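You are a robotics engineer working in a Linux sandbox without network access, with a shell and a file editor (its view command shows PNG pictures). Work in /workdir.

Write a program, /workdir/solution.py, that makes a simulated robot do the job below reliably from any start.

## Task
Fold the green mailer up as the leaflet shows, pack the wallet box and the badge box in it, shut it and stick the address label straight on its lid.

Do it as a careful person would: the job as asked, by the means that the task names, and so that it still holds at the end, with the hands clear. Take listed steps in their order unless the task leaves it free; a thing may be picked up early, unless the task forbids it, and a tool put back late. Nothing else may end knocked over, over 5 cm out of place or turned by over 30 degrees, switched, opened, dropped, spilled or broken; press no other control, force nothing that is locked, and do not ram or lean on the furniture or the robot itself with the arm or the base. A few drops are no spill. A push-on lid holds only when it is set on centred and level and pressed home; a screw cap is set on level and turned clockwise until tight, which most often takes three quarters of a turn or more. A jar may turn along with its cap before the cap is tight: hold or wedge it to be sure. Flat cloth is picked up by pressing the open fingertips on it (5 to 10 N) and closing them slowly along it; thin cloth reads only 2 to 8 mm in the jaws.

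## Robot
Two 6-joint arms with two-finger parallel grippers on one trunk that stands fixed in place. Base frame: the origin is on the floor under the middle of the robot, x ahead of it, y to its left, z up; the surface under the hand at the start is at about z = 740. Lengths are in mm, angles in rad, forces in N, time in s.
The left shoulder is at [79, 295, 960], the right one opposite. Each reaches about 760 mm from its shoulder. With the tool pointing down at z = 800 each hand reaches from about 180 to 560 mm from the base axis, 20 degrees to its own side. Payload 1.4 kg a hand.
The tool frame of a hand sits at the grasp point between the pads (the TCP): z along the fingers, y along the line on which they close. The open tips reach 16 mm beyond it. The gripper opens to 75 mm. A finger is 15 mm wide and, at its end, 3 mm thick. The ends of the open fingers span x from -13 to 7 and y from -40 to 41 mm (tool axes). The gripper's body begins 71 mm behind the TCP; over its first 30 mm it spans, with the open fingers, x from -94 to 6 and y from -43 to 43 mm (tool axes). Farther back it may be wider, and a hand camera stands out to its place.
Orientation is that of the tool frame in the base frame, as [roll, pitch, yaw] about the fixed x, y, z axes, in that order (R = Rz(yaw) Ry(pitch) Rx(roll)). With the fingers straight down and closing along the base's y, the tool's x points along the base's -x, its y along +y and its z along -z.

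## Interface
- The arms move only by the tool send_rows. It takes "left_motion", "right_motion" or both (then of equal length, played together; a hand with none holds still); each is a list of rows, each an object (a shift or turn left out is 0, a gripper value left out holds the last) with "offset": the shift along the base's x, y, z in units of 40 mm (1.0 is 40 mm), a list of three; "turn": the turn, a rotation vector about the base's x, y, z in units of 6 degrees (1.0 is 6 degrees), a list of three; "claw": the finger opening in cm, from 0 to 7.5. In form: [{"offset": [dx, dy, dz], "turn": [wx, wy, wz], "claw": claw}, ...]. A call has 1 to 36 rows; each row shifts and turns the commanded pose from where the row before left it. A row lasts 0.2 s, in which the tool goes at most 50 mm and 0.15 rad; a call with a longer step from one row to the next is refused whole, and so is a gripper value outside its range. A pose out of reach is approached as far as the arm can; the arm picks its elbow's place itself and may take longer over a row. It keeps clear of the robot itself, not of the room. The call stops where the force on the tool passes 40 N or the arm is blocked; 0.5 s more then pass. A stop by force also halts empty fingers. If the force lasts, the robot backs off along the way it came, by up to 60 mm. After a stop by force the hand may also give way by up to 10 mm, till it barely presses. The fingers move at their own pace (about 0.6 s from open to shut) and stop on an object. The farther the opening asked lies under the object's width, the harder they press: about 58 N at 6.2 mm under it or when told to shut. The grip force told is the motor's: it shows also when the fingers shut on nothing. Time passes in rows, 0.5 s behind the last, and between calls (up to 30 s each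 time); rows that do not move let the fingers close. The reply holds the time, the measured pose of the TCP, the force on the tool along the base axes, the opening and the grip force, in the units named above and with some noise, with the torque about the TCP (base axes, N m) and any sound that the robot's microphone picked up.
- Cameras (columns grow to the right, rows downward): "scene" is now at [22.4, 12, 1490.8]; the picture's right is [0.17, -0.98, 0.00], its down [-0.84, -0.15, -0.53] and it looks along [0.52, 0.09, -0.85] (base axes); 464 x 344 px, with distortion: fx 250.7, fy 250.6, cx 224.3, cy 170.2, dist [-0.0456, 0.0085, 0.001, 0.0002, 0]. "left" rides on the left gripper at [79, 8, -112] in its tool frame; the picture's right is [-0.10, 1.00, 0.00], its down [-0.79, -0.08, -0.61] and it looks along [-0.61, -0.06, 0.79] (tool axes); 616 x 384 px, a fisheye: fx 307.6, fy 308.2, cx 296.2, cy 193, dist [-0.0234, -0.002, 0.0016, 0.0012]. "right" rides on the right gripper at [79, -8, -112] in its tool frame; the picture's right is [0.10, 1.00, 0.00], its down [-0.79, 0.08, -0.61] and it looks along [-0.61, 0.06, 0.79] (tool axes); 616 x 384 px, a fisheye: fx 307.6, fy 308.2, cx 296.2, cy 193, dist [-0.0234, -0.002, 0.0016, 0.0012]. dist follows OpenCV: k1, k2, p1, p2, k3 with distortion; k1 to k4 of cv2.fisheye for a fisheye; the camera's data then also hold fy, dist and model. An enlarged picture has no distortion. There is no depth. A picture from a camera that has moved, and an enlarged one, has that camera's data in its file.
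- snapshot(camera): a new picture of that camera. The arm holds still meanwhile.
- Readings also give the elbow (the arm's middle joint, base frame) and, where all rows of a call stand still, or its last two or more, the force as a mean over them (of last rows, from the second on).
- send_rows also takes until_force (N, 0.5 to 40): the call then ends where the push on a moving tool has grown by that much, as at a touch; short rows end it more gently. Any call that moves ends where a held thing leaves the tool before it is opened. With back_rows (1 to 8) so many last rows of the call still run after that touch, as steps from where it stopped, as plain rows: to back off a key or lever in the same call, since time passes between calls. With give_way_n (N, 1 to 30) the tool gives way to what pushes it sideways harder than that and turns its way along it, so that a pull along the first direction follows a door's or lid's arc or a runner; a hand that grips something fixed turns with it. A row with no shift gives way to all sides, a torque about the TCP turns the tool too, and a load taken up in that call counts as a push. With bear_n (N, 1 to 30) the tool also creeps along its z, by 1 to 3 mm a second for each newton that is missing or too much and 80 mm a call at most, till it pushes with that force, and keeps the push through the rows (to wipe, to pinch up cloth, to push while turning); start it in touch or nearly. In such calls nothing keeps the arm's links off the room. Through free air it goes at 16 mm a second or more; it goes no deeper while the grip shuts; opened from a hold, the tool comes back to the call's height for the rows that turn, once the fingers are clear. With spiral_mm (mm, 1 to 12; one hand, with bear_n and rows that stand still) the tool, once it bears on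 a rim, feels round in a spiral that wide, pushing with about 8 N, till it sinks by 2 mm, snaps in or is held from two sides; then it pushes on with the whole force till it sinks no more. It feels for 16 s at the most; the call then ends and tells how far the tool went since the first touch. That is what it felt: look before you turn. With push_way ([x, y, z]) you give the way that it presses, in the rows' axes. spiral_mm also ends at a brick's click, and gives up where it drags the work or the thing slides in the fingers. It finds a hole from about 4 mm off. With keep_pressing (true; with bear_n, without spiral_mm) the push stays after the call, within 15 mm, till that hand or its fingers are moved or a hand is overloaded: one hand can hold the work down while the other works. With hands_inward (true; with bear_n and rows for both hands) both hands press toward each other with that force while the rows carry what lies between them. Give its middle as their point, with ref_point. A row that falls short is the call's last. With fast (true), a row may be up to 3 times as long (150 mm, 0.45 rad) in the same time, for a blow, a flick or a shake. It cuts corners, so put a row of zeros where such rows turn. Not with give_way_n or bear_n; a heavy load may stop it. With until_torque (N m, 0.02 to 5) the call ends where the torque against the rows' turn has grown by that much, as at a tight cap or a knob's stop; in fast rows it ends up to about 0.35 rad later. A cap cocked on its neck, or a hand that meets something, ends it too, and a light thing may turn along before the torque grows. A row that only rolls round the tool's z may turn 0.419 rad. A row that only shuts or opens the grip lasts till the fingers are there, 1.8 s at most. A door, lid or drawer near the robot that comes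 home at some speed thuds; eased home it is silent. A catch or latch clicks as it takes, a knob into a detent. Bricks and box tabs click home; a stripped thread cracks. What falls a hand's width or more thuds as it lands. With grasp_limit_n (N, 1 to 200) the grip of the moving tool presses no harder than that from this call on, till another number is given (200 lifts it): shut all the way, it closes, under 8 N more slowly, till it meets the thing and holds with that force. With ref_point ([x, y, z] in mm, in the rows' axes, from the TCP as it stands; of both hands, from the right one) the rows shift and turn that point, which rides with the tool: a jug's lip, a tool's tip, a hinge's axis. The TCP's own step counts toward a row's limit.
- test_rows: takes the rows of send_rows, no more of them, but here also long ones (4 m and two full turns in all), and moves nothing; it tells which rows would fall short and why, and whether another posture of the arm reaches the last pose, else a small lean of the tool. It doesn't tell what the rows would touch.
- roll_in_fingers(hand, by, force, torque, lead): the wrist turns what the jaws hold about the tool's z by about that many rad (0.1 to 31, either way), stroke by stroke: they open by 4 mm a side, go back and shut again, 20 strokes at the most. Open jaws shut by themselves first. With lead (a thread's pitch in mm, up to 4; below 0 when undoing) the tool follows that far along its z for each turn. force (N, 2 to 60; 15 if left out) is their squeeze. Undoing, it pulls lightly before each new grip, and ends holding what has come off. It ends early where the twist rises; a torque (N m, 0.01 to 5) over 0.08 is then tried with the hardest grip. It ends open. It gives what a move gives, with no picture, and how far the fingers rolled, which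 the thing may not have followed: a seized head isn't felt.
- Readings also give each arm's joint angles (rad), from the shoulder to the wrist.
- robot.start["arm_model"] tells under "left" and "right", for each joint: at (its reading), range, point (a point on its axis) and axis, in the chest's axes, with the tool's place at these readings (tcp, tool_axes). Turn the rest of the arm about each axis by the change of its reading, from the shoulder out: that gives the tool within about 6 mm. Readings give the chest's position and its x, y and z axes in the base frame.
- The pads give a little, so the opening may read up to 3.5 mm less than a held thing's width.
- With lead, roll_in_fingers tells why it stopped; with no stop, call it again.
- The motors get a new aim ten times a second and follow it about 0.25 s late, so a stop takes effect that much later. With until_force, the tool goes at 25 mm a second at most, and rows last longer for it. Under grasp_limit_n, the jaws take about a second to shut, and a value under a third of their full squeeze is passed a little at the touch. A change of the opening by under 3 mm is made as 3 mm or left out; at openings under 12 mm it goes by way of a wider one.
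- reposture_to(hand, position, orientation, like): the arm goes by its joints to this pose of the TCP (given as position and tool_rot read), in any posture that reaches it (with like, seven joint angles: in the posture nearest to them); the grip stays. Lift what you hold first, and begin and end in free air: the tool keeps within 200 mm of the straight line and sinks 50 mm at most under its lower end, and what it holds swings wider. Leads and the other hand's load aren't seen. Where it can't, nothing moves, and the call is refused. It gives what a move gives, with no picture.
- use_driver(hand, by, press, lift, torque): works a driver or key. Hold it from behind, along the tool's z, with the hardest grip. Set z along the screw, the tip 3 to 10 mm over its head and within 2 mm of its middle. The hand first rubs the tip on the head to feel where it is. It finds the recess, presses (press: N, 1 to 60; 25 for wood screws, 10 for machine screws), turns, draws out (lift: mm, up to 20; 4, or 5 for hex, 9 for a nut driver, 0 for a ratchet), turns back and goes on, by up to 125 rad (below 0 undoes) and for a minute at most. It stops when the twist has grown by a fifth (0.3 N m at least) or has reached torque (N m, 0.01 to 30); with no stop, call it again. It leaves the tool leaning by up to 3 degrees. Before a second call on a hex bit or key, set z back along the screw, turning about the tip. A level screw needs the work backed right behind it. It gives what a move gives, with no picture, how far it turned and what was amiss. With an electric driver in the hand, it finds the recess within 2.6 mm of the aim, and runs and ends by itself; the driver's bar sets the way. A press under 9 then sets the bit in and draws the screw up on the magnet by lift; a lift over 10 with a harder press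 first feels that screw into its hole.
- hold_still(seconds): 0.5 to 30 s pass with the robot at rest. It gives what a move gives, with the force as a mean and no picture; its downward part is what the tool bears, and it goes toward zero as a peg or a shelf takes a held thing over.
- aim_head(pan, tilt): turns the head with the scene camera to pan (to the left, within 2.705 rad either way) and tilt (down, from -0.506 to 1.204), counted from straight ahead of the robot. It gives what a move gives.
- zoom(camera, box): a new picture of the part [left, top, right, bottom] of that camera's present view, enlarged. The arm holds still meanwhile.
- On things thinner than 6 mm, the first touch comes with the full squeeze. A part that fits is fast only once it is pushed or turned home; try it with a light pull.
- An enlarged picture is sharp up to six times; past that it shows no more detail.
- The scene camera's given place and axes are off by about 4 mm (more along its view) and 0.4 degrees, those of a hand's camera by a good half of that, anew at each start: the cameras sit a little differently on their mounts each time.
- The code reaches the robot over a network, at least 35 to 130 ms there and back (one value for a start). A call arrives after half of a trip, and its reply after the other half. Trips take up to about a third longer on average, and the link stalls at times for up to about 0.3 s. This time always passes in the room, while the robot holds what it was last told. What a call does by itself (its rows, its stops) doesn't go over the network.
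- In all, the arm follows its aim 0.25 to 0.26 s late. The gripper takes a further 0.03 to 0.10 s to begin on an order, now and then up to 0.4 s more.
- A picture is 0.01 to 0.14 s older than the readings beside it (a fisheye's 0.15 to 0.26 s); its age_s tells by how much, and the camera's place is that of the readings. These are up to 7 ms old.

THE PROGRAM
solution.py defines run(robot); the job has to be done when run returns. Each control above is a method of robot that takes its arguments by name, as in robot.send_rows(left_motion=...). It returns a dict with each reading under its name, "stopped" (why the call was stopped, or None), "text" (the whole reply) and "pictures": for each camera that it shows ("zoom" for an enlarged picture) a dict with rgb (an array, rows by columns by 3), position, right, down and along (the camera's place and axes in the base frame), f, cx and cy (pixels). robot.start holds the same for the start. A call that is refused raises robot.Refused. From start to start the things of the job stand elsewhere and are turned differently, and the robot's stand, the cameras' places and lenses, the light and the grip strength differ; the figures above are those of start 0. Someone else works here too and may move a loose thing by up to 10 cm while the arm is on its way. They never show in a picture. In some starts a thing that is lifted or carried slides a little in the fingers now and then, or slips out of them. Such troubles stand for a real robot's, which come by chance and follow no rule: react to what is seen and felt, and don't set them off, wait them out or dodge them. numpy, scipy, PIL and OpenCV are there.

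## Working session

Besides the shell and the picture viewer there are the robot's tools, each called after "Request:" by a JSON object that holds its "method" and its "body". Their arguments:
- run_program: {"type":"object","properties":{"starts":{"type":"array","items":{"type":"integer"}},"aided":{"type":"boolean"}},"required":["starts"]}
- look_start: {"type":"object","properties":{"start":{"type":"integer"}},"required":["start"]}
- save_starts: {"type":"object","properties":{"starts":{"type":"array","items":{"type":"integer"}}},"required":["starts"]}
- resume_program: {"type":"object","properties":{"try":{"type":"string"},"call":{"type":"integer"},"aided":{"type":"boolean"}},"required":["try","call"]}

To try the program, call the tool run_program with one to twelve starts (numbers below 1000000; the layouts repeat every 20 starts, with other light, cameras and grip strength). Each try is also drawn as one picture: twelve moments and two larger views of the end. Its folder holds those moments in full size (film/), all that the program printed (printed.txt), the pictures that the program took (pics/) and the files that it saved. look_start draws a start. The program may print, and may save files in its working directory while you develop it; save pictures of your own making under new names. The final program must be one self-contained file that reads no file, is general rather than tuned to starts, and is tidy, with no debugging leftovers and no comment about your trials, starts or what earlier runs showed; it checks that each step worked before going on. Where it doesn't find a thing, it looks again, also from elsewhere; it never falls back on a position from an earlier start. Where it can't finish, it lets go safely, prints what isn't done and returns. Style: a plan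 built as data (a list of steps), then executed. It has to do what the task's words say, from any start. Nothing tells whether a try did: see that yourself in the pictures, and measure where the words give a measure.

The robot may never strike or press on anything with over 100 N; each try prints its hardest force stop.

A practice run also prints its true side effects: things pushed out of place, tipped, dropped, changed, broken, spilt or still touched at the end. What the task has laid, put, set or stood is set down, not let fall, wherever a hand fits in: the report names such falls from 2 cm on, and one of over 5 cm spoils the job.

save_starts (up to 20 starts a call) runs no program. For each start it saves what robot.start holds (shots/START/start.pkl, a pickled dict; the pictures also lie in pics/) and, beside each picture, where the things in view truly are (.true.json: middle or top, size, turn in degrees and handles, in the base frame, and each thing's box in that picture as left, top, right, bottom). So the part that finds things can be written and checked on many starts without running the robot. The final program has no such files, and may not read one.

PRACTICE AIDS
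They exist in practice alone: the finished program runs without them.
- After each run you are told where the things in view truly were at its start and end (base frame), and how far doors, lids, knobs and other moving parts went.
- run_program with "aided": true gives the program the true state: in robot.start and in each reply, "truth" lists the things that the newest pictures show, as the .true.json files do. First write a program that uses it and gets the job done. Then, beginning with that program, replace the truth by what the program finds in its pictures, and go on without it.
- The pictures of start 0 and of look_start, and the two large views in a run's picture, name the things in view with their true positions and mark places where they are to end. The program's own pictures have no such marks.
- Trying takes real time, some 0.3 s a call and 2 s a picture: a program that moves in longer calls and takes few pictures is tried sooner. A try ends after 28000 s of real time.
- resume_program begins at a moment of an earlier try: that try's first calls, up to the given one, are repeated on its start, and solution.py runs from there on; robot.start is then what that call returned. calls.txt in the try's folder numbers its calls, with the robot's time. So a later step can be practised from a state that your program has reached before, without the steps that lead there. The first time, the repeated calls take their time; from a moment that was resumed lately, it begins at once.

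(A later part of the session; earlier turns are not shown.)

```bash
cd /workdir; cat dev/c_model.py dev/d_hands.py
```

```text
# ---------------------------------------------------------------- the mailer in space

def mailer_panels():
    """Each panel's parent, outline on the flat blank, and a point on and the way across its crease."""
    def box(x0, x1, y0, y1):
        return [(x0, y0), (x1, y0), (x1, y1), (x0, y1)]

    panels = {
        "base": (None, box(-83.1, 83.1, -51.5, 51.5), (0, 0), (0, 1)),
        "front wall": ("base", box(-80, 80, -110.3, -51.5), (0, -51.5), (0, -1)),
        "back wall": ("base", box(-80, 80, 51.5, 111), (0, 51.5), (0, 1)),
        "lid": ("back wall", box(-72, 72, 111, 210.5), (0, 111), (0, 1)),
        "flap": ("lid", [(-67.5, 210.5), (67.5, 210.5), (67.5, 248), (61, 258), (50, 262), (-50, 262), (-61, 258),
                         (-67.5, 248)], (0, 210.5), (0, 1))}
    ear = [(79.8, 54.5), (127.3, 55.5), (127.3, 92.7), (102.5, 107), (79.8, 108.4)]
    right_half = {
        "front ear": ("front wall", [(x, -y) for x, y in ear[::-1]], (79.8, -80)),
        "back ear": ("back wall", ear, (79.8, 80)),
        "outer wall": ("base", box(83.1, 142.3, -52.7, 52.7), (83.1, 0)),
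        "wall top": ("outer wall", box(142.3, 149.1, -50, 50), (142.3, 0)),
        "inner wall": ("wall top", [(149.1, -48.5), (206, -45.7), (206, 45.7), (149.1, 48.5)], (149.1, 0)),
        "wing": ("lid", [(71.5, 113), (86, 116), (100, 126), (121.7, 155), (121.7, 185.3), (71.5, 203)], (71.5, 160))}
    for side, way in (("left", -1), ("right", 1)):
        for name, (parent, outline, (x, y)) in right_half.items():
            panels[f"{side} {name}"] = (parent if parent in panels else f"{side} {parent}",
                                        [(way * a, b) for a, b in outline[::way]], (way * x, y), (way, 0))
    return {name: (parent, np.array(outline, float), np.array([*at, CARD / 2]), np.array([*out, 0.0]))
            for name, (parent, outline, at, out) in panels.items()}


PANELS = mailer_panels()
WAY = {"left": -1, "right": 1}


class Solid:
    """A convex outline with a thickness: from low to high along the z of its frame."""

    def __init__(self, name, frame, outline, low, high):
        self.name, self.frame, self.outline, self.low, self.high = name, frame, np.array(outline, float), low, high
        edges = np.roll(self.outline, -1, 0) - self.outline
        normals = np.c_[unit(edges[:, ::-1] * (1, -1)), np.zeros(len(edges))]
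        planes = np.vstack([normals, UP]) @ frame[:3, :3].T
        offsets = np.r_[(normals[:, :2] * self.outline).sum(1), (low + high) / 2] + planes @ frame[:3, 3]
        self.planes, self.offsets = planes.astype(np.float32), offsets.astype(np.float32)[:, None]

    def corners(self):
        return carry(self.frame, [(x, y, z) for z in (self.low, self.high) for x, y in self.outline])

    def distance(self, points):
        """How far points lie outside it (roughly, near its corners)."""
        d = self.planes @ np.reshape(points, (-1, 3)).T - self.offsets
        aside, over = d[:-1].max(0), np.abs(d[-1]) - (self.high - self.low) / 2
        outside = np.sqrt(np.maximum(aside, 0) ** 2 + np.maximum(over, 0) ** 2)
        return (outside + np.minimum(np.maximum(aside, over), 0)).reshape(np.shape(points)[:-1])


def block(name, frame, size, low=0.0):
    x, y = size[0] / 2, size[1] / 2
    return Solid(name, frame, [(-x, -y), (x, -y), (x, y), (-x, y)], low, size[2])


class Mailer:
    """Where the mailer lies and how far (degrees) each crease is folded."""

    def __init__(self, place, angles=None):
        self.place, self.angles = place, {name: 0.0 for name in PANELS} | (angles or {})
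        self.frames = {None: place}
        for name, (parent, _, at, out) in PANELS.items():
            self.frames[name] = self.frames[parent] @ about(at, np.cross(out, UP), self.angles[name])

    def folded(self, angles):
        return Mailer(self.place, self.angles | angles)

    def moved(self, place):
        return Mailer(place, self.angles)

    def at(self, panel, x, y, z=CARD / 2):
        """Where a point of the flat blank is now."""
        return carry(self.frames[panel], (x, y, z))

    def way(self, direction, panel="base"):
        return np.asarray(direction, float) @ self.frames[panel][:3, :3].T

    def solids(self):
        return [Solid(name, self.frames[name], outline, 0, CARD) for name, (_, outline, _, _) in PANELS.items()]


# ---------------------------------------------------------------- keeping clear

def hand_balls():
    """Balls (x, y, z, radius) in the tool frame that fill one shut finger, and those that fill the rest of a hand."""
    finger = []
    for z in (15, 8, 0, -9, -20, -32, -45):
        radius = np.interp(z, (-45, -5, 16), (11, 3, 1.25))
        low, high = np.interp(z, (-45, -20, 16), (-70, -38, -4)) + 1.4 * radius, 7 - radius
        finger += [(x, radius, z, radius) for x in np.linspace(low, high, int((high - low) / 14) + 2)]
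    body = [(x, y, -72, 17) for x in (-9, -44, -78) for y in (-28, 0, 28)]
    body += [(-44, 0, -105, 31), (-44, 0, -135, 31), (-44, 0, -166, 36), (8, 0, -122, 10), (32, 0, -122, 10),
             (56, 0, -122, 10), (84, 0, -121, 22)]
    return np.array(finger), np.array(body, float)


FINGER, BODY = hand_balls()
FINGERS = 2 * len(FINGER)
ARM_RADII = np.array([35, 40, 36, 36, 38, 48, 42, 42])
RADII = np.r_[FINGER[:, 3], FINGER[:, 3], BODY[:, 3], ARM_RADII]
# The gap wanted around each ball: small near the fingertips, which are meant to touch things.
WANTED = np.r_[np.tile(0.2 * np.linalg.norm(FINGER[:, :3] - TIP, axis=1), 2).clip(0, 10),
               [12] * len(BODY), [15] * len(ARM_RADII)]
# Toward the other arm the robot wants more room around each wrist motor.
SHY = RADII + 22 * (np.arange(len(RADII)) == FINGERS + len(BODY))
TOP = block("table", pose(), (4000, 4000, TABLE))
ROBOT = [block("robot", pose((0, 0, 0)), (312, 860, 905))] + \
        [block("robot", pose((60, y, 0)), (90, 90, 1000), low=880) for y in (-300, 300)]
COARSE = np.r_[0:FINGERS:3, FINGERS:len(RADII)]
AMPLE = 1.5


def balls(arm, tools, width):
    """The middles of the balls that fill an arm, for tool poses and an opening."""
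    own = np.vstack([(FINGER[:, :3] + (0, width / 2, 0)) * (1, way, 1) for way in (1, -1)] + [BODY[:, :3]])
    root, elbow, knuckle, _, motor = np.moveaxis(arm.forward(arm.solve(tools)[0])[1], -2, 0)
    links = [motor] + [knuckle + (elbow - knuckle) * t for t in np.linspace(0, 1, 5)]
    links += [elbow + (root - elbow) * t for t in (0.3, 0.6)]
    return np.concatenate([carry(tools, own), np.stack(links, -2)], -2)


def filling(arm, tools, width=0.0):
    """Balls (x, y, z, radius) that fill an arm in all of some poses."""
    points = balls(arm, tools, width)[..., COARSE, :].reshape(-1, 3)
    return np.c_[points, np.resize(SHY[COARSE], len(points))]


def ease(arm, tools, width, solids, touched=(), tips=False, other=None):
    """How easily an arm takes tool poses: 1 where joints and gaps have the room wanted, below 0 where they lack it.

    The fingers may meet the solids named in touched, and with tips their ends may meet anything.
    other is the other arm's filling."""
    shape, tools = tools.shape[:-2], tools.reshape(-1, 4, 4)
    score = np.minimum(arm.solve(tools)[1] / 0.2, AMPLE)
    left = np.flatnonzero(score > -0.5)
    points = np.swapaxes(balls(arm, tools[left], width), 0, 1).astype(np.float32)
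    wanted = WANTED if tips else np.maximum(WANTED, 10)
    for solid in [TOP, *ROBOT, *solids]:
        counted = wanted > 1.5
        counted[:FINGERS] &= solid.name not in touched
        counted[-2:] &= solid.name != "robot"
        gaps = solid.distance(points[counted]) - RADII[counted, None]
        found = (gaps / (20 if solid.name == "robot" else wanted[counted, None])).min(0)
        score[left] = np.minimum(score[left], found)
        if tips and (found < -0.5).any():
            left, points = left[found > -0.5], points[:, found > -0.5]
    for ball in COARSE if other is not None and len(left) else ():
        low, high = points[ball].min(0), points[ball].max(0)
        near = other[np.linalg.norm(other[:, :3] - other[:, :3].clip(low, high), axis=1) < other[:, 3] + SHY[ball] + 32]
        if len(near):
            apart = (cdist(near[:, :3], points[ball]) - near[:, 3:]).min(0)
            score[left] = np.minimum(score[left], (apart - SHY[ball] - 8) / 16)
    return score.reshape(shape)


def strongest(arm, tool):
    """The hardest downward push at a pose: the arm is aimed beyond it, neither too far nor into the robot."""
    q = arm.solve(tool)[0]
    _, points, axes = arm.chain(q)
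    levers = np.cross(axes, carry(tool, TIP) - points)
    wind = -levers[:, 2] / arm.STIFFNESS
    forces = np.linspace(0, min(112 / np.linalg.norm(wind @ levers), 0.38 / np.linalg.norm(wind @ axes)), 12)
    aims = arm.forward(q + forces[:, None] * wind)[0]
    return forces[(ROBOT[0].distance(balls(arm, aims, 0)) - RADII)[:, :-2].min(1) > 8].max(initial=2)


def all_rotations(steepest=80):
    """Tool rotations, evenly spread, that lean from straight down by at most so many degrees."""
    rots = []
    for lean in range(0, steepest + 1, 10):
        for heading in np.linspace(0, 360, max(1, round(30 * np.sin(np.radians(lean)))), endpoint=False):
            rots += list(turn(UP, heading) @ turn((0, 1, 0), lean) @ turn(UP, np.arange(0, 360, 20) - heading)
                         @ pointing())
    return np.array(rots)


def thread(scores, rots, step=25):
    """The best chain of rotations, one for each row of scores, with no turn over step degrees between two rows."""
    usable = np.flatnonzero(scores.max(0) > min(0, scores.max(1).min() - 0.1))
    scores, flat_rots = scores[:, usable], rots[usable].reshape(-1, 9).astype(np.float32)
    turns = np.degrees(np.arccos(np.clip((flat_rots @ flat_rots.T - 1) / 2, -1, 1)))
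    turns = np.where(turns > step, 1e4, turns * 0.004)
    costs, trail = np.exp(-3 * scores.clip(-2)), []
    total = costs[0]
    for cost in costs[1:]:
        options = total[:, None] + turns
        trail.append(options.argmin(0))
        total = options.min(0) + cost
    chain = [total.argmin()]
    for back in trail[::-1]:
        chain.insert(0, back[chain[0]])
    return usable[chain], scores[np.arange(len(chain)), chain].min()


# ---------------------------------------------------------------- the hands at work

ROTATIONS = all_rotations()
OTHER = {"left": "right", "right": "left"}
ENOUGH = 0.05


class Stage(NamedTuple):
    """A moment of a push: where the fingertips are, the way they push, and the mailer's shape then."""
    tip: np.ndarray
    way: np.ndarray
    mailer: Mailer
    touched: tuple = ()
    fit: object = None


class Hands:
    """Finds poses and ways for the hands that keep clear of what is on the table."""

    def __init__(self, rig, mailer=None):
        self.rig, self.arms, self.mailer, self.things = rig, rig.arms, mailer, {}
        self.floor, self.room = CARD, AMPLE
        self.near = self.left = self.label = self.pinch = None

    def need(self, room, what):
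        self.room = min(self.room, room)
        if room < ENOUGH:
            raise Trouble(f"there is no room to {what}")

    def solids(self, mailer=None):
        mailer, things = mailer or self.mailer, list(self.things.values())
        if mailer is None:
            return things
        return mailer.solids() + [block("base", mailer.place @ pose((0, 12, 0)), (85, 52, self.floor))] * (self.floor > CARD) + things

    def filled(self, side):
        arm = self.arms[side]
        return filling(arm, arm.aim, arm.width)

    def home(self, side):
        return hand((265, 455 * self.arms[side].sign, 960))

    def travel(self, side, goal, claw=0.0):
        """Through free air to a pose, by way of poses above the start and the goal if need be."""
        arm = self.arms[side]
        stops = [arm.aim, goal, self.home(side)]
        for end in (arm.aim, goal):
            stops += [raised(end, h) for h in (40, 90, 160)] + [end @ pose((0, 0, -d)) for d in (40, 90)]
            stops += [pose(d) @ end for d in ((0, 80 * arm.sign, 30), (-60, 0, 50), (0, 130 * arm.sign, 120))]
        stops += [hand((x, y * arm.sign, z), (lean, -lean * arm.sign, -1), (-1, arm.sign, 0))
                  for x, y, z, lean in ((300, 220, 920, 0.2), (330, 120, 1000, 0.6), (430, 280, 920, 0.5))]
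        q, room = arm.solve(np.array(stops))
        q = q[(room > 0.08) | (np.arange(len(q)) < 2)]
        solids, other = self.solids(), self.filled(OTHER[side])

        def toll(first, second, count):
            tools = arm.forward(np.linspace(q[first], q[second], count, axis=1))[0]
            scores = np.minimum(*[ease(arm, tools, width, solids, other=other) for width in (claw, arm.width)]).clip(-2)
            lengths = np.linalg.norm(np.diff(carry(tools, TIP), axis=1), axis=-1).sum(1)
            lengths += 60 * np.abs(q[first] - q[second]).max(1)
            narrows = (scores[:, [0, -1]].min(1) - scores.min(1)) * (scores.min(1) < 1.3)
            return 40 + lengths * (1 + 30 * np.exp(-4 * scores).mean(1)) + 1500 * narrows

        costs, checked = np.zeros((len(q), len(q))), set()
        costs[np.triu_indices(len(q), 1)] = toll(*np.triu_indices(len(q), 1), 7)
        while True:
            before, route = dijkstra(costs, directed=False, indices=1, return_predecessors=True)[1], [0]
            while route[-1] != 1:
                route.append(before[route[-1]])
            fresh = {tuple(sorted(leg)) for leg in zip(route, route[1:])} - checked
            if not fresh:
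                break
            checked |= fresh
            first, second = np.array(list(fresh)).T
            costs[first, second] = toll(first, second, 50)
        marks = []
        for a, b in zip(q[route], q[route[1:]]):
            count = int(np.abs(b - a).max() / 0.085) + 2
            marks += [Mark(tool) for tool in arm.forward(np.linspace(a, b, count)[1:])[0]]
            marks.append(marks[-1])
        marks[len(marks) // 3] = marks[len(marks) // 3]._replace(claw=claw)
        arm.load = np.zeros(6)
        self.rig.move({side: marks}, step=45)
        arm.learn_friction()

    def draw_back(self, *sides):
        for side in sides or SIDES:
            if np.linalg.norm(gap(self.arms[side].aim, self.home(side))[:3]) > 30:
                self.travel(side, self.home(side))

    def clear(self):
        """Let go of the mailer and take both hands out of the way."""
        for side in sorted(SIDES, key=lambda side: np.linalg.norm(self.arms[side].wanted)) * 3:
            arm = self.arms[side]
            try:
                if arm.tip()[2] < TABLE + 150 and (arm.adrift or np.linalg.norm(arm.wanted) > 0.5):
                    claw = arm.width + 15 if 1.5 < arm.width < 60 and (arm.adrift or not arm.claw) else None
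                    self.rig.move({side: [Mark(arm.tool(), claw, rows=3), arm.tool() @ pose((0, 0, -45))]}, step=12)
                self.draw_back(side)
            except Trouble:
                continue
        for side in SIDES:
            if self.arms[side].adrift:
                self.rig.anchor(side)

    def rate(self, side, paths, widths, shapes=None, touched=(), other=None):
        """The least ease along each of several paths (paths by moments)."""
        q, room = self.arms[side].solve(paths)
        scores = np.minimum(np.minimum(room.min(1) / 0.2, (1.2 - np.abs(np.diff(q, axis=1)).max((1, 2))) / 0.3), AMPLE)
        for i, width in enumerate(np.broadcast_to(widths, paths.shape[1])):
            left = scores > -0.3
            scores[left] = np.minimum(scores[left], ease(
                self.arms[side], paths[left, i], width, self.solids(shapes and shapes[i]), touched, True, other))
        return scores

    def lay_out(self, side, stages, other=None):
        """Poses in which the shut fingertips go through the stages, and the least ease among them."""
        tools, scores = [], []
        for stage in stages:
            reach = np.abs(stage.way @ ROTATIONS[:, :, :2]) @ (5.5, 2.5)
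            tools.append(holding(ROTATIONS, TIP, stage.tip - reach[:, None] * stage.way))
            fits = np.minimum(stage.fit(ROTATIONS), AMPLE) if stage.fit else np.full(len(ROTATIONS), AMPLE)
            fits[fits > -0.5] = np.minimum(fits[fits > -0.5], ease(
                self.arms[side], tools[-1][fits > -0.5], 0, self.solids(stage.mailer), stage.touched, True, other))
            scores.append(fits)
        chain, least = thread(np.array(scores), ROTATIONS)
        return np.array(tools)[np.arange(len(chain)), chain], least

    def find_hold(self, side, spots, shapes, other, width=0):
        """The best pose in which to press on one of some spots of the blank, and its ease.

        With a width, the two fingertips press side by side, so that the blank can't turn about them."""
        rots = ROTATIONS[ROTATIONS[:, 2, 2] < -0.45]
        if width:
            rots = np.concatenate([self.mailer.place[:3, :3] @ turn(UP, yaw) @ turn((0, 1, 0), np.arange(-50, 51, 10))
                                   @ pointing() for yaw in (0, -20, 20, 180, 160, 200)])
        arm, options = self.arms[side], []
        for x, y in spots:
            tools = hand_on(rots, self.mailer.at("base", x, y, self.floor))
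            scores = ease(arm, raised(tools, 25), width, self.solids(), tips=True, other=other)
            for solids, others in [([], other)] + [(self.solids(shape), None) for shape in shapes]:
                left = scores > -0.3
                scores[left] = np.minimum(scores[left], ease(arm, tools[left], width, solids, ("base",), True, others))
            merits = np.minimum(scores, 1.3) - 0.4 * rots[:, 2, 2] - 0.04 * len(options)
            options.append((merits.max(), Mark(tools[merits.argmax()], width), scores[merits.argmax()]))
            if merits.max() > 1.55:
                break
        return max(options, key=lambda option: option[0])[1:]

    def press(self, side, hold, force=24.0):
        """Set the fingertips down and bear on them."""
        tool = hold.tool
        force = min(force, strongest(self.arms[side], tool))
        self.travel(side, raised(tool, 25), hold.claw)
        self.rig.move({side: [raised(tool, 6), Mark(tool, force=-2 * UP, rows=2),
                              Mark(tool, force=-force * UP, rows=5)]}, step=8)

    def let_go(self, side, height=25):
        arm = self.arms[side]
        self.rig.move({side: [Mark(arm.tool(), rows=2), raised(arm.tool(), height)]}, step=12)


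class Idle:
    """A rig that only pretends to move, and sees nothing."""

    def __init__(self, rig):
        self.arms, self.scene = copy.deepcopy(rig.arms), rig.scene

    def move(self, paths, *_, **__):
        for side, path in paths.items():
            arm = self.arms[side]
            for mark in (mark if isinstance(mark, Mark) else Mark(mark) for mark in path):
                arm.aim, arm.wanted = mark.tool, np.asarray(mark.force, float)
                arm.width = arm.width if mark.claw is None else mark.claw

    def wait(self, *_):
        pass

    def look(self, *_):
        raise Trouble("nothing is seen in a rehearsal")

    follow, settle, zoom = move, wait, look


class Rehearsal(Hands):
    """Goes through a step with the mailer at some place, moving nothing, to learn how much room it has."""

    def __init__(self, hands, place):
        vars(self).update(vars(hands), things=dict(hands.things), room=AMPLE)
        self.rig, self.mailer = Idle(hands.rig), hands.mailer.moved(place)
        self.arms = self.rig.arms

    def travel(self, side, goal, claw=0.0):
        self.rig.move({side: [Mark(goal, claw)]})

    def room_for(self, act, *args):
        try:
            act(self, *args)
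        except Trouble:
            pass
        return self.room


def hand_on(rots, place):
    """Poses in which the shut fingertips rest on a level surface at a place."""
    return holding(rots, TIP, place + (np.abs(rots[..., 2, :2]) @ (5.5, 2.5))[..., None] * UP)
```

```bash
cd /workdir; cat dev/h_plan.py dev/x_dev.py dev/dbg.py dev/e42.py dev/e40.py; cat dev/variant.txt
```

```text
# ---------------------------------------------------------------- the plan

class Step(NamedTuple):
    """Something to do: the act with its arguments, and how to see and to tell that it is done.

    done gets the hands and the number of tries made; without it, a step is done once its act has gone through."""
    what: str
    act: tuple
    done: object = None
    creases: tuple = ()
    place: tuple = None
    see: tuple = ()
    tries: int = 4


def folded(least, relent=0):
    """The check that one of some creases is folded as far as given; each try lowers the demand by some degrees."""
    return lambda hands, tries: any(hands.mailer.angles[name] >= angle - relent * tries for name, angle in least.items())


def parked(name):
    return lambda hands, tries: parking(hands, name, hands.things[name].frame[:3, 3]) < 25 * (1 + tries)


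def packed(name):
    return lambda hands, tries: name not in hands.things


def clicked(hands, tries):
    return "click" in hands.rig.heard or tries >= 3


def label_on_lid(hands, tries):
    return np.linalg.norm(gap(hands.label, hands.mailer.place @ ON_LID)[:3]) < 40


def make_plan():
    """The steps in groups. Within a group, a step that has come undone is done again."""
    middle, ears = (410, 10, -90), [f"{side} {end} ear" for side in SIDES for end in ("front", "back")]
    plan = [
        [Step("find the things and where the hands truly are", (survey,))],
        [Step(f"slide the {name} aside", (park, name), parked(name), see=(find_boxes,)) for name in GOODS],
        [Step("crease the front wall", (lift_edge, "front wall", (-30, 30, -45, 45), 45),
              folded({"front wall": 18}, 1), ("front wall",), (365, 20, -80)),
         Step("crease the left wing", (lift_edge, "left wing", (14,), 40),
              folded({"left wing": 15, "back wall": 30}, 1), ("left wing",), (365, 20, -80)),
         Step("stand the back wall up", (swing_wall, "back wall"),
              folded({"back wall": 76}, 3), ("back wall", "lid", "left wing", "right wing"), (380, 20, -80))],
        [Step("stand the front wall up", (swing_wall, "front wall"),
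              folded({"front wall": 82}, 3), ("front wall", "left front ear", "right front ear"), (420, 15, -100))],
        [Step(f"fold the {ear} in", (fold_ear, *ear.split()[:2]), folded({ear: 72}, 3), (ear,), (395, 10, -90)) for ear in ears]]
    for side in SIDES:
        outer, _, inner = walls = tuple(side_walls(side))
        plan.append([
            Step(f"crease the {inner}", (lift_edge, inner, (25, -25), 32), folded({inner: 12, outer: 15}, 1), (inner,), middle),
            Step(f"close the {side} side", (close_side, side), folded({outer: 80}), walls + tuple(ears), middle),
            Step(f"press the {side} side home", (press_side, side), clicked, walls, middle)])
    plan += [[Step(f"pack the {name}", (pack, name), packed(name), place=(385, 10, -90), see=(look_for_box, name))] for name in GOODS]
    plan.append([Step(f"fold the {tab}", (fold_tab, side, tab), folded({tab: 82, "lid": 45}, 3), (tab, "lid"), middle)
                 for side, tab in (("right", "flap"), ("left", "left wing"), ("right", "right wing"))]
                + [Step("lower the lid", (shut_lid,), folded({"lid": 62}), ("lid", "flap"), middle, (look_at_lid,)),
                   Step("press the lid home", (press_lid,), folded({"lid": 86}), (), middle, (look_at_lid,))])
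    return plan + [[Step("lay the label on the lid", (lay_label,), label_on_lid, place=middle, see=(look_for_label,))],
                   [Step("smooth the label down", (smooth_label,), place=middle)]]


def survey(hands):
    hands.rig.move({side: [Mark(hands.home(side), 0)] * 2 for side in SIDES})
    find_blank(hands)
    calibrate(hands)
    find_label(hands)
    find_boxes(hands)


def attempt(hands, step):
    """Try a step once and look at what came of it. Tells whether its act went through."""
    before, through = hands.mailer, True
    try:
        for _ in range(3):
            if step.place is None or hands.pinch or not make_room(hands, step.place, *step.act):
                break
            hands.clear()
            look(hands)
        before = hands.mailer
        step.act[0](hands, *step.act[1:])
    except Trouble as trouble:
        print(f"Trying to {step.what}: {trouble}.")
        through = False
    hands.clear()
    if before is not None:
        look(hands, before, step.creases)
    if step.see:
        step.see[0](hands, *step.see[1:])
    return through


def execute(hands, plan):
    """Work the groups off, taking each from the plan when all its steps are done."""
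    while plan:
        tries, through = dict.fromkeys((step.what for step in plan[0]), 0), set()
        while step := next((step for step in plan[0] if not (
                step.done(hands, tries[step.what]) if step.done else step.what in through)), None):
            if tries[step.what] == step.tries:
                raise Trouble(f"{step.tries} tries to {step.what} have failed")
            tries[step.what] += 1
            if attempt(hands, step):
                through.add(step.what)
        del plan[0]


def run(robot):
    hands, plan = Hands(Rig(robot)), make_plan()
    try:
        execute(hands, plan)
        print("The mailer is packed, shut and labelled.")
    except (Trouble, robot.Refused) as trouble:
        hands.clear()
        print(f"Stopped, as {trouble}. Not done: {'; '.join(step.what for group in plan for step in group)}.")

FINE=[False]
_move=Rig.move
def _logged(rig,paths,step=30.0,slips=0,**o):
    o['slips']=slips
    fr=sys._getframe(1); tag=fr.f_code.co_name
    n=len(next(iter(paths.values())))
    groups=[{s:p[i:i+1] for s,p in paths.items()} for i in range(n)] if FINE[0] and tag not in('travel','press','let_go') else [paths]
    for g in groups:
        try: _move(rig,g,step,**o)
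        finally:
            for s in g:
                if tag not in('travel','let_go','press') or np.linalg.norm(rig.arms[s].miss())>9: brief(rig,s,tag)
Rig.move=_logged
_last=['']
def brief(rig,side,tag):
    a=rig.arms[side]; F=inv(HANDS[0].mailer.place) if HANDS else np.eye(4); R=F[:3,:3]; I=lambda v:','.join(str(int(round(x))) for x in v)
    now=set(re.sub(r'\.\d','',rig.robot.angles()).replace(', ',',').replace('] ',']').split()); d=' '.join(sorted(now-set(_last[0]))); _last[0]=now
    log(rig.robot.calls,tag[:5],side[0],I(carry(F,a.tip())),'m'+I(R@a.miss()),'f'+I(R@a.push()),f'w{a.width:.0f}',d)
import re
HANDS=[]
_need=Hands.need
def need(h,score,what):
    if type(h) is Hands: log('  need',what,round(float(score),2))
    _need(h,score,what)
Hands.need=need
TN={n:n for n in PANELS}|{'flap':'tuck flap','left wing':'left lid wing','right wing':'right lid wing'}
short=lambda n:''.join(w[0] for w in n.split()).upper()
PICS=[]
_best=Fit.best
def best(f,shifts):
    r=_best(f,shifts); PICS.append((f.view,r[0],r[1])); return r
Fit.best=best
def seen(h,tag,c0,m=None):
    R=h.rig.robot; t=R.truth
    tr={n:t[TN[n]]['now'] for n in PANELS if 'now' in t.get(TN[n],{}) and t[TN[n]]['call']>c0}
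    m=t.get('green mailer',{})
    old=getattr(h,'_ang',{}); h._ang=dict(h.mailer.angles)
    log(tag,' '.join(f"{short(n)}={a:.0f}"+(f"({tr[n]:.0f})" if n in tr and abs(tr[n]-a)>3 else '' if n in tr else '?') for n,a in h.mailer.angles.items() if abs(a-old.get(n,0))>3 or abs(tr.get(n,a)-a)>10),h.mailer.place[:2,3].round(),round(yaw_of(h.mailer.place)),m.get('centre'),m.get('yaw'),'fit',','.join(f'{p[1]*1000:.0f}' for p in PICS))
    if PICS:
        v=PICS[-1][0]; v.mailer=(h.mailer.place,h.mailer.angles); keep(v,f'{R.calls:03d}{tag}')
    PICS.clear()
def wrap_look(f,tag):
    def g(h,*a):
        c0=h.rig.robot.calls
        try: f(h,*a)
        finally: seen(h,tag,c0)
    return g
look=wrap_look(look,'SEEN'); look_at_lid=wrap_look(look_at_lid,'LID')
def off(h,name,place,per=180):
    t=h.rig.robot.truth.get(name)
    log('AT',name,place[:2,3].round(),round(yaw_of(place)),t and (place[:2,3]-t['centre'][:2]).round(),t and round(wrap(yaw_of(place)-t['yaw'],per),1),t and t['tilt'])
_fb=find_box
def find_box(h,n): _fb(h,n); off(h,n,h.things[n].frame)
_fl=find_label
def find_label(h): _fl(h); off(h,'address label',h.label,360)
_co=come_over
def come_over(h,n,tool,claw):
    if type(h) is not Hands: return _co(h,n,tool,claw)
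    c=h.rig.robot.calls; _l=h.rig.look
    def lk(cam): v=_l(cam); keep(v,f'{c:03d}over'); return v
    h.rig.look=lk
    try: d=_co(h,n,tool,claw)
    finally: del h.rig.look
    log('  over',gap(h.things[n].frame,d@h.things[n].frame)*[1,1,1,57,57,57]); return d
_drag=drag
def drag(h,goal):
    if type(h) is Hands: log('  DRAG to',goal[:2,3].round(),round(yaw_of(goal)))
    _drag(h,goal)
_attempt=attempt
STOP=[None]; PLAN=[]
def attempt(h,step):
    R=h.rig.robot
    if STOP[0] and STOP[0] in step.what: raise Trouble('STOP')
    if h.mailer is not None: HANDS[:]=[h]; h.left_groups=len(PLAN); save(f'{R.calls:03d}',rig=h.rig,hands=h)
    log('==',R.calls,step.what,f"t{R.last.get('clock',0):.0f} cpu{time.process_time():.0f}")
    ok=_attempt(h,step)
    if step.what.startswith('find'): log('edges',h.near,h.left,'leaflet',h.things['leaflet'].frame[:2,3],round(yaw_of(h.things['leaflet'].frame))); keep(h.rig.scene,'scene')
    if 'pack' in step.what or 'label' in step.what:
        n='address label' if 'label' in step.what else step.act[1]; t=R.truth.get(n); M=R.truth.get('green mailer')
        if t and M: log('  IN',n,carry(inv(flat(*M['centre'][:2],M['yaw'])),t['centre']),wrap(t['yaw']-M['yaw'],180),t['tilt'],t['foot_top_z'])
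    return ok
def print(*a): log('PRINT',*a); sys.stdout.write(' '.join(map(str,a))[:150]+'\n')
def go(robot,path=None,stop=None,fine=False):
    STOP[0]=stop; FINE[0]=fine; PLAN[:]=make_plan()
    h=resume(robot,path) if path else Hands(Rig(Spy(robot)))
    if path: del PLAN[:-h.left_groups]
    try: execute(h,PLAN); print('DONE')
    except (Trouble,robot.Refused) as t: h.clear(); print('STOPPED',t)
    except Exception as e: log(traceback.format_exc()); print('CRASH',repr(e))
    h.left_groups=len(PLAN); save(f'{h.rig.robot.calls:03d}x',rig=h.rig,hands=h)
    if PLAN: away(h)
def store(h,name): save(name,rig=h.rig,hands=h)
def resume(robot,path):
    d=restore(robot,path); rig=d['rig']
    for s,a in rig.arms.items():
        if not hasattr(a,'wanted'):
            j=a.chain(np.zeros(6))[1]; a.shoulder=np.r_[j[0,:2],j[1,2]]; a.wanted=np.zeros(3); a.claw=a.width
    for s,a in rig.arms.items(): a.adrift=getattr(a,'adrift',False); a.posture=list(robot.start[s+'_joint angles'])
    if not hasattr(rig,'head_error'):
        P=inv(rig.scene_error)@rig.scene.pose; rig.scene.told=P; rig.scene.camera='scene'; rig.head_error=inv(P)@rig.scene.pose; rig.pan=0
    h=d.get('hands') or Hands(rig,Mailer(d['blank'])); HANDS[:]=[h]
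    h.room=AMPLE; h.pinch=getattr(h,'pinch',None); h.floor=getattr(h,'floor',CARD); h.near=getattr(h,'near',290); h.left=getattr(h,'left',594)
    h.things={n:Solid(s.name,s.frame,s.outline,s.low,s.high) for n,s in h.things.items()}; h.mailer=Mailer(h.mailer.place,h.mailer.angles)
    return h
def true_things(h):
    t=h.rig.robot.truth
    for n in ('wallet box','badge box','label feeder'):
        if n in t: x=t[n]; h.things[n]=block(n,flat(*x['centre'][:2],x['yaw']),x['size'])
def shot(h,name,side=None,pts=None):
    m=h.mailer; pts=carry(m.place,[(-110,-70,0),(-110,70,90),(110,70,0),(110,-70,90)] if pts is None else pts)
    keep(h.rig.zoom(h.rig.scene,pts),name+'_s'); log('  shot',name,h.rig.robot.angles())
    if side: keep(h.rig.look(side),name+'_h')
def variant():
    import fcntl
    with open('/workdir/dev/variant.txt','r+') as f:
        fcntl.flock(f,fcntl.LOCK_EX); w=f.read().split(); f.seek(0); f.truncate(); f.write(' '.join(w[1:] or w))
    log('VARIANT',w[0]); return w[0]
def away(h):
    h.rig.robot.aim_head(pan=2.5,tilt=-0.4)


# ---------------------------------------------------------------- development only
import sys, pickle, time, traceback
np.set_printoptions(precision=1, suppress=True, linewidth=200)
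LOG = open('log.txt', 'w', buffering=1)
def log(*a):
    LOG.write(' '.join(map(str, a)) + '\n')
class Spy:
    def __init__(s, robot, calls=0):
        s._r = robot; s.start = robot.start; s.Refused = robot.Refused; s.calls = calls; s.truth = {}; s.last = {}
        s.eat(robot.start)
    def eat(s, r):
        for t in r.get('truth') or []: s.truth[t['name'].replace('green mailer ', '')] = dict(t, call=s.calls)
        s.last = r
    def __getattr__(s, name):
        f = getattr(s._r, name)
        def g(**kw):
            r = f(**kw); s.calls += 1; s.eat(r)
            extra = [l for l in r['text'].split('\n') if any(w in l for w in ('sound', 'heard', 'click', 'reach', 'stopped', 'thud', 'left the'))]
            if extra: log('   !', s.calls, extra)
            return r
        return g
    def angles(s):
        short = lambda n: ''.join(w[0] for w in n.split()).upper() if n != 'left outer wall' or True else n
        out = ' '.join(f"{short(n)}={t['now']:.1f}" for n, t in sorted(s.truth.items()) if 'now' in t and t['call'] == s.calls and abs(t['now']) > 0.3)
        m = s.truth.get('green mailer')
        return out + (f" M={m['centre']} {m['yaw']} t{m['tilt']}" if m else '')
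def state(rig, side, tag='', frame=None):
    a = rig.arms[side]; F = np.eye(4) if frame is None else inv(frame); R = F[:3, :3]
    log(f'[{rig.robot.calls}]', tag, side[0], 'tip', carry(F, a.tip()), 'miss', R @ a.miss(), 'push', R @ a.push(), f'w{a.width:.0f}', rig.robot.angles())
import types
_m = types.ModuleType('sol'); sys.modules['sol'] = _m
def _register():
    for k, v in list(globals().items()):
        if isinstance(v, type) and v.__module__ in (__name__, 'sol', 'builtins') and k not in ('Spy',) and not k.startswith('_'):
            try: v.__module__ = 'sol'; setattr(_m, k, v)
            except TypeError: pass
def save(name, **things):
    _register()
    rig = things['rig']; robot = rig.robot; rig.robot = None
    pickle.dump(dict(things, calls=robot.calls), open(name + '.pkl', 'wb')); rig.robot = robot
def restore(robot, path):
    _register()
    d = pickle.load(open('/workdir/runs/' + path + '.pkl', 'rb'))
    d['rig'].robot = Spy(robot, d['calls'])
    return d
def keep(view, name):
    cv2.imwrite(name + '.png', view.rgb[:, :, ::-1])
    pickle.dump({k: v for k, v in view.__dict__.items()}, open(name + '.view', 'wb'))
def close_side(hands, side):
    m, rig, holder, walls = hands.mailer, hands.rig, OTHER[side], side_walls(side)
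    start = WALL_UNDER if m.angles[walls[0]] < 15 else WALL_BEHIND
    shut, whole = m.folded(dict.fromkeys(walls, 90)), start + WALL_OVER + WALL_ROLL + WALL_DOWN + WALL_HOME
    touched = (*walls, f"{side} front ear", f"{side} back ear", "table", "base")
    spots = [(-WAY[side] * x, y) for x in (25, 10, 40, 55) for y in (0, -20, 20)]
    shapes, options = [m] * len(start) + [shut] * (len(whole) - len(start)), []
    second = m.angles[f"{holder} outer wall"] > 80
    for _, score, _, way in straddles(hands, side, walls[0], (0, -10, 10), lambda way: wall_marks(way, whole), shapes, touched)[:6]:
        filled = np.vstack([filling(hands.arms[side], *mark[:2]) for mark in wall_marks(way, whole[len(start) - 1:])])
        hold, room = (None, 1) if second else hands.find_hold(holder, spots, [m], filled)
        options.append((min(score, room, 0.9), -len(options), way, hold, filled))
        if options[-1][0] >= 0.9:
            break
    score, _, way, hold, filled = max(options, key=lambda option: option[:2])
    log('score',score,'lean',np.degrees(np.arccos(-way.rot[2,2])).round(),'strongest',strongest(hands.arms[side],wall_marks(way,WALL_HOME)[0].tool))
    first, *rest = wall_marks(way, start + WALL_OVER)
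    hands.draw_back(side)
    if second:
        bear_on_side(hands, holder, 17, filled)
        if start is WALL_UNDER:
            tuck_ears(hands, side)
    else:
        hands.press(holder, hold)
    hands.travel(side, first.tool, first.claw)
    rig.move({side: rest}, step=8, slips=3, grasp_limit_n=25); tell(hands,side,way,'over')
    if not second:
        hands.mailer = m.folded(dict(zip(walls, (90, 40, 45))))
        hands.let_go(holder)
        bear_on_ears(hands, holder)
    for item in SEQ:
        if isinstance(item,(int,float)): rig.wait(item)
        elif isinstance(item,dict): opts=item
        elif isinstance(item,list): rig.move({side: wall_marks(way, item)}, **(dict(step=5,slips=3)|opts)); tell(hands,side,way,item[-1])
        else: rig.move({side: wall_marks(way, [item])}, **(dict(step=5,slips=3)|opts)); tell(hands,side,way,item)
    hands.mailer = hands.mailer.folded(dict.fromkeys(walls, 90))
def tell(h,side,way,tag):
    a=h.arms[side]; T=a.tool(); p=carry(T,TIP+(0,way.inner*a.width/2,0))-way.foot; R=h.rig.robot; f=a.push()
    log('T',str(tag).replace(' ',''),'in %.0f,%.0f'%(p@way.out,p[2]-5.5*abs(T[2,0])),'w%.0f g%.0f'%(a.width,R.last[side+'_finger_force']),'f%.0f,%.0f'%(-f[2],-f@way.out),
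        *[round(t['now']) if t['call']==R.calls else '?' for t in (R.truth[n] for n in side_walls(side))])
def run(robot):
    exec(open('/workdir/dev/variant.txt').read(),globals())
    h=resume(robot,CK)
    for seq in SEQS:
        globals()['SEQ']=seq
        try: close_side(h,SIDE)
        except Trouble as t: log(t)
        h.clear(); look(h,None,side_walls(SIDE)[:1]); h.mailer=h.mailer.folded(dict(zip(side_walls(SIDE)[1:],(40,67))))
    store(h,'end'); away(h)
def run(robot): go(robot)
CK,SIDE='091_start5/258','left'
BAD=[{},(-14,68,32,16,3,2),(-9,50,25,11,6,2),4,dict(grasp_limit_n=45),WALL_DOWN,4,WALL_HOME]
IRON=[dict(grasp_limit_n=45),(-30,76,45,45,1,3),(-15,70,55,27,1,3),(-15,62,55,27,15,3),(-20,56,55,36,16,3),(-26,50,55,46,16,3),7,(-30,50,35,40,3,2),WALL_DOWN[1:],
 dict(grasp_limit_n=14),(-11,26,0,14,0,0),(-8.5,26,0,0,0,0),(-8.5,26,0,0,1,0),(-8.5,16,0,0,12,0),(-8.5,10,0,0,16,0),[(-18,13,0,28,2,0),(-18,90,0,28,0,0)]]
SEQS=[BAD,IRON]
```

```bash
cd /workdir; for r in 092 093 094; do for d in runs/${r}_start*; do echo "## $d"; grep -E "^T |^score|^SEEN|   !|PRINT|^a move" $d/log.txt | cut -c1-130; done; done; ls runs | tail -12
```

```text
## runs/092_start5
score 0.6688852310180664 lean 10.0 strongest 39.075561970728316
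T over in -36,65 w58 g0 f2,1 94 39 48
T (-14,70,38,20,3,2) in -24,73 w35 g1 f0,0 87 37 40
T (-12.5,64,35,17,8,3) in -15,65 w18 g4 f8,2 90 45 44
   ! 269 ['stopped in row 3 (left hand): the held thing left the tool; the commanded pose is now the measured one']
T (-12.5,59,32,16.5,10,4) in -17,57 w16 g5 f8,2 90 80 42
T (-22,52,22,25,3,2) in -24,46 w24 g2 f0,-0 88 94 42
T (-33,38,10,35,2,1) in -36,32 w34 g0 f0,-0 88 93 46
T (-33,22,0,35,4,0) in -33,11 w34 g0 f-0,-0 89 94 64
T (-31,13,0,33,3,0) in -33,4 w34 g0 f1,-0 89 93 66
T (-22,15,0,24,0,0) in -24,3 w23 g4 f-6,-0 89 83 84
   ! 277 ['stopped in row 3 (left hand): the held thing left the tool; the commanded pose is now the measured one']
T (-14,19,0,16,-1,0) in -16,16 w15 g1 f-2,-0 89 72 102
T (-8.5,22,0,0,-1,0) in -9,15 w9 g39 f-4,-1 90 71 109
T (-8.5,26,0,0,-1,0) in -7,16 w9 g40 f-6,-1 90 71 109
T (-11,26,0,14,0,0) in -11,19 w14 g0 f-3,-0 90 76 103
T (-8.5,26,0,0,0,0) in -8,21 w10 g20 f-3,-0 90 77 103
T (-8.5,26,0,0,1,0) in -8,21 w10 g19 f-2,-0 90 77 103
   ! 284 ['heard: click']
T (-8.5,16,0,0,12,0) in -6,8 w9 g15 f9,0 90 81 100
T (-8.5,8,0,0,22,0) in -6,4 w9 g17 f21,1 90 81 99
T (-18,10,0,28,2,0) in -8,2 w28 g0 f-0,1 90 83 96
T (-18,90,0,28,0,0) in -14,86 w28 g0 f-2,0 90 83 96
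SEEN FW=89? BW=87? LFE=78(89) LOW=90? LWT=81 LIW=95? RFE=61 RBE=62 [374.  -4.] -88 [376.0, -1.0, 741.0] -88.0 fit 6
## runs/093_start5
score 0.6688852310180664 lean 10.0 strongest 39.075561970728316
T over in -35,65 w58 g0 f3,1 94 39 48
T (-30,50,30,40,2,0) in -33,51 w40 g2 f2,1 88 65 53
T (-20,48,25,20,2,0) in -17,43 w20 g3 f-1,-0 88 72 84
T (-10,48,20,10,2,0) in -13,42 w16 g22 f-2,-1 89 72 93
T (-33,38,10,35,2,1) in -30,36 w35 g0 f1,1 86 59 79
T (-33,22,0,35,4,0) in -30,17 w35 g0 f2,-0 88 63 90
T (-31,13,0,33,3,0) in -28,11 w32 g1 f3,0 89 66 90
T (-22,15,0,24,0,0) in -20,10 w24 g2 f-2,0 89 67 98
T (-14,19,0,16,-1,0) in -12,17 w15 g1 f-2,-0 90 67 106
T (-8.5,22,0,0,-1,0) in -5,17 w9 g41 f-3,-0 90 68 112
T (-11,30,0,14,0,0) in -9,20 w15 g0 f-5,-0 90 66 110
T (-8.5,30,0,0,0,0) in -5,25 w9 g9 f-2,-0 90 67 113
T (-8.5,30,0,0,1,0) in -5,25 w9 g10 f-1,-0 90 67 113
T (-8.5,20,0,0,12,0) in -4,15 w9 g9 f10,0 90 67 113
T (-8.5,10,0,0,22,0) in -3,0 w9 g10 f18,0 90 68 112
T (-18,10,0,28,2,0) in -5,3 w28 g0 f1,1 90 67 112
T (-18,90,0,28,0,0) in -16,87 w28 g0 f-1,-0 52 40 67
SEEN FW=82? BW=78? LBE=44? LOW=52 LWT=118(40) LIW=99(67) [374.  -6.] -91 [376.0, -4.0, 741.0] -90.0 fit 9
## runs/094_start5
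score 0.6688852310180664 lean 10.0 strongest 39.075561970728316
T over in -35,66 w58 g0 f3,1 93 38 49
T (-14,68,32,16,3,2) in -26,71 w31 g1 f0,0 90 36 42
T (-9,50,25,11,6,2) in -15,62 w16 g20 f11,3 90 47 58
T (-8.5,22,0,0,-1,0) in -9,16 w8 g42 f-4,-0 90 56 123
T (-18,90,0,28,0,0) in -18,88 w28 g0 f-2,-0 52 32 71
SEEN FW=82? BW=78? LFE=71? LBE=62? LOW=52 LWT=75(32) LIW=78(71) ROW=-1 [371. -10.] -90 [373.0, -9.0, 741.0] -89.0 fit 12
score 0.6381731669108073 lean 40.0 strongest 10.790590792795557
T over in -35,63 w58 g0 f1,-0 67 34 80
T (-30,76,45,45,1,3) in -19,61 w50 g42 f2,8 57 -23 139
T (-15,70,55,27,1,3) in -10,61 w48 g42 f0,6 45 -25 144
   ! 287 ["left hand out of reach, approached as far as the arm can: row 3 (row 3: the arm would meet the robot's body; short by 2
a move went out of reach, approached as far as the arm can: row 3 (row 3: the arm would meet the robot's body; short by 24.0 mm an
   ! 291 ['stopped in row 15 (left hand): the held thing left the tool; the commanded pose is now the measured one']
SEEN FW=92(75) BW=92(68) LFE=71(86) LBE=62(85) LOW=90(64) LWT=40(25) LIW=45(155) RFE=84(75) RBE=84(75) [371. -10.] -90 [218.0, 383
088_start5
088_start8
089_start10
089_start5
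089_start8
090_start5
091_start10
091_start5
091_start8
092_start5
093_start5
094_start5
```

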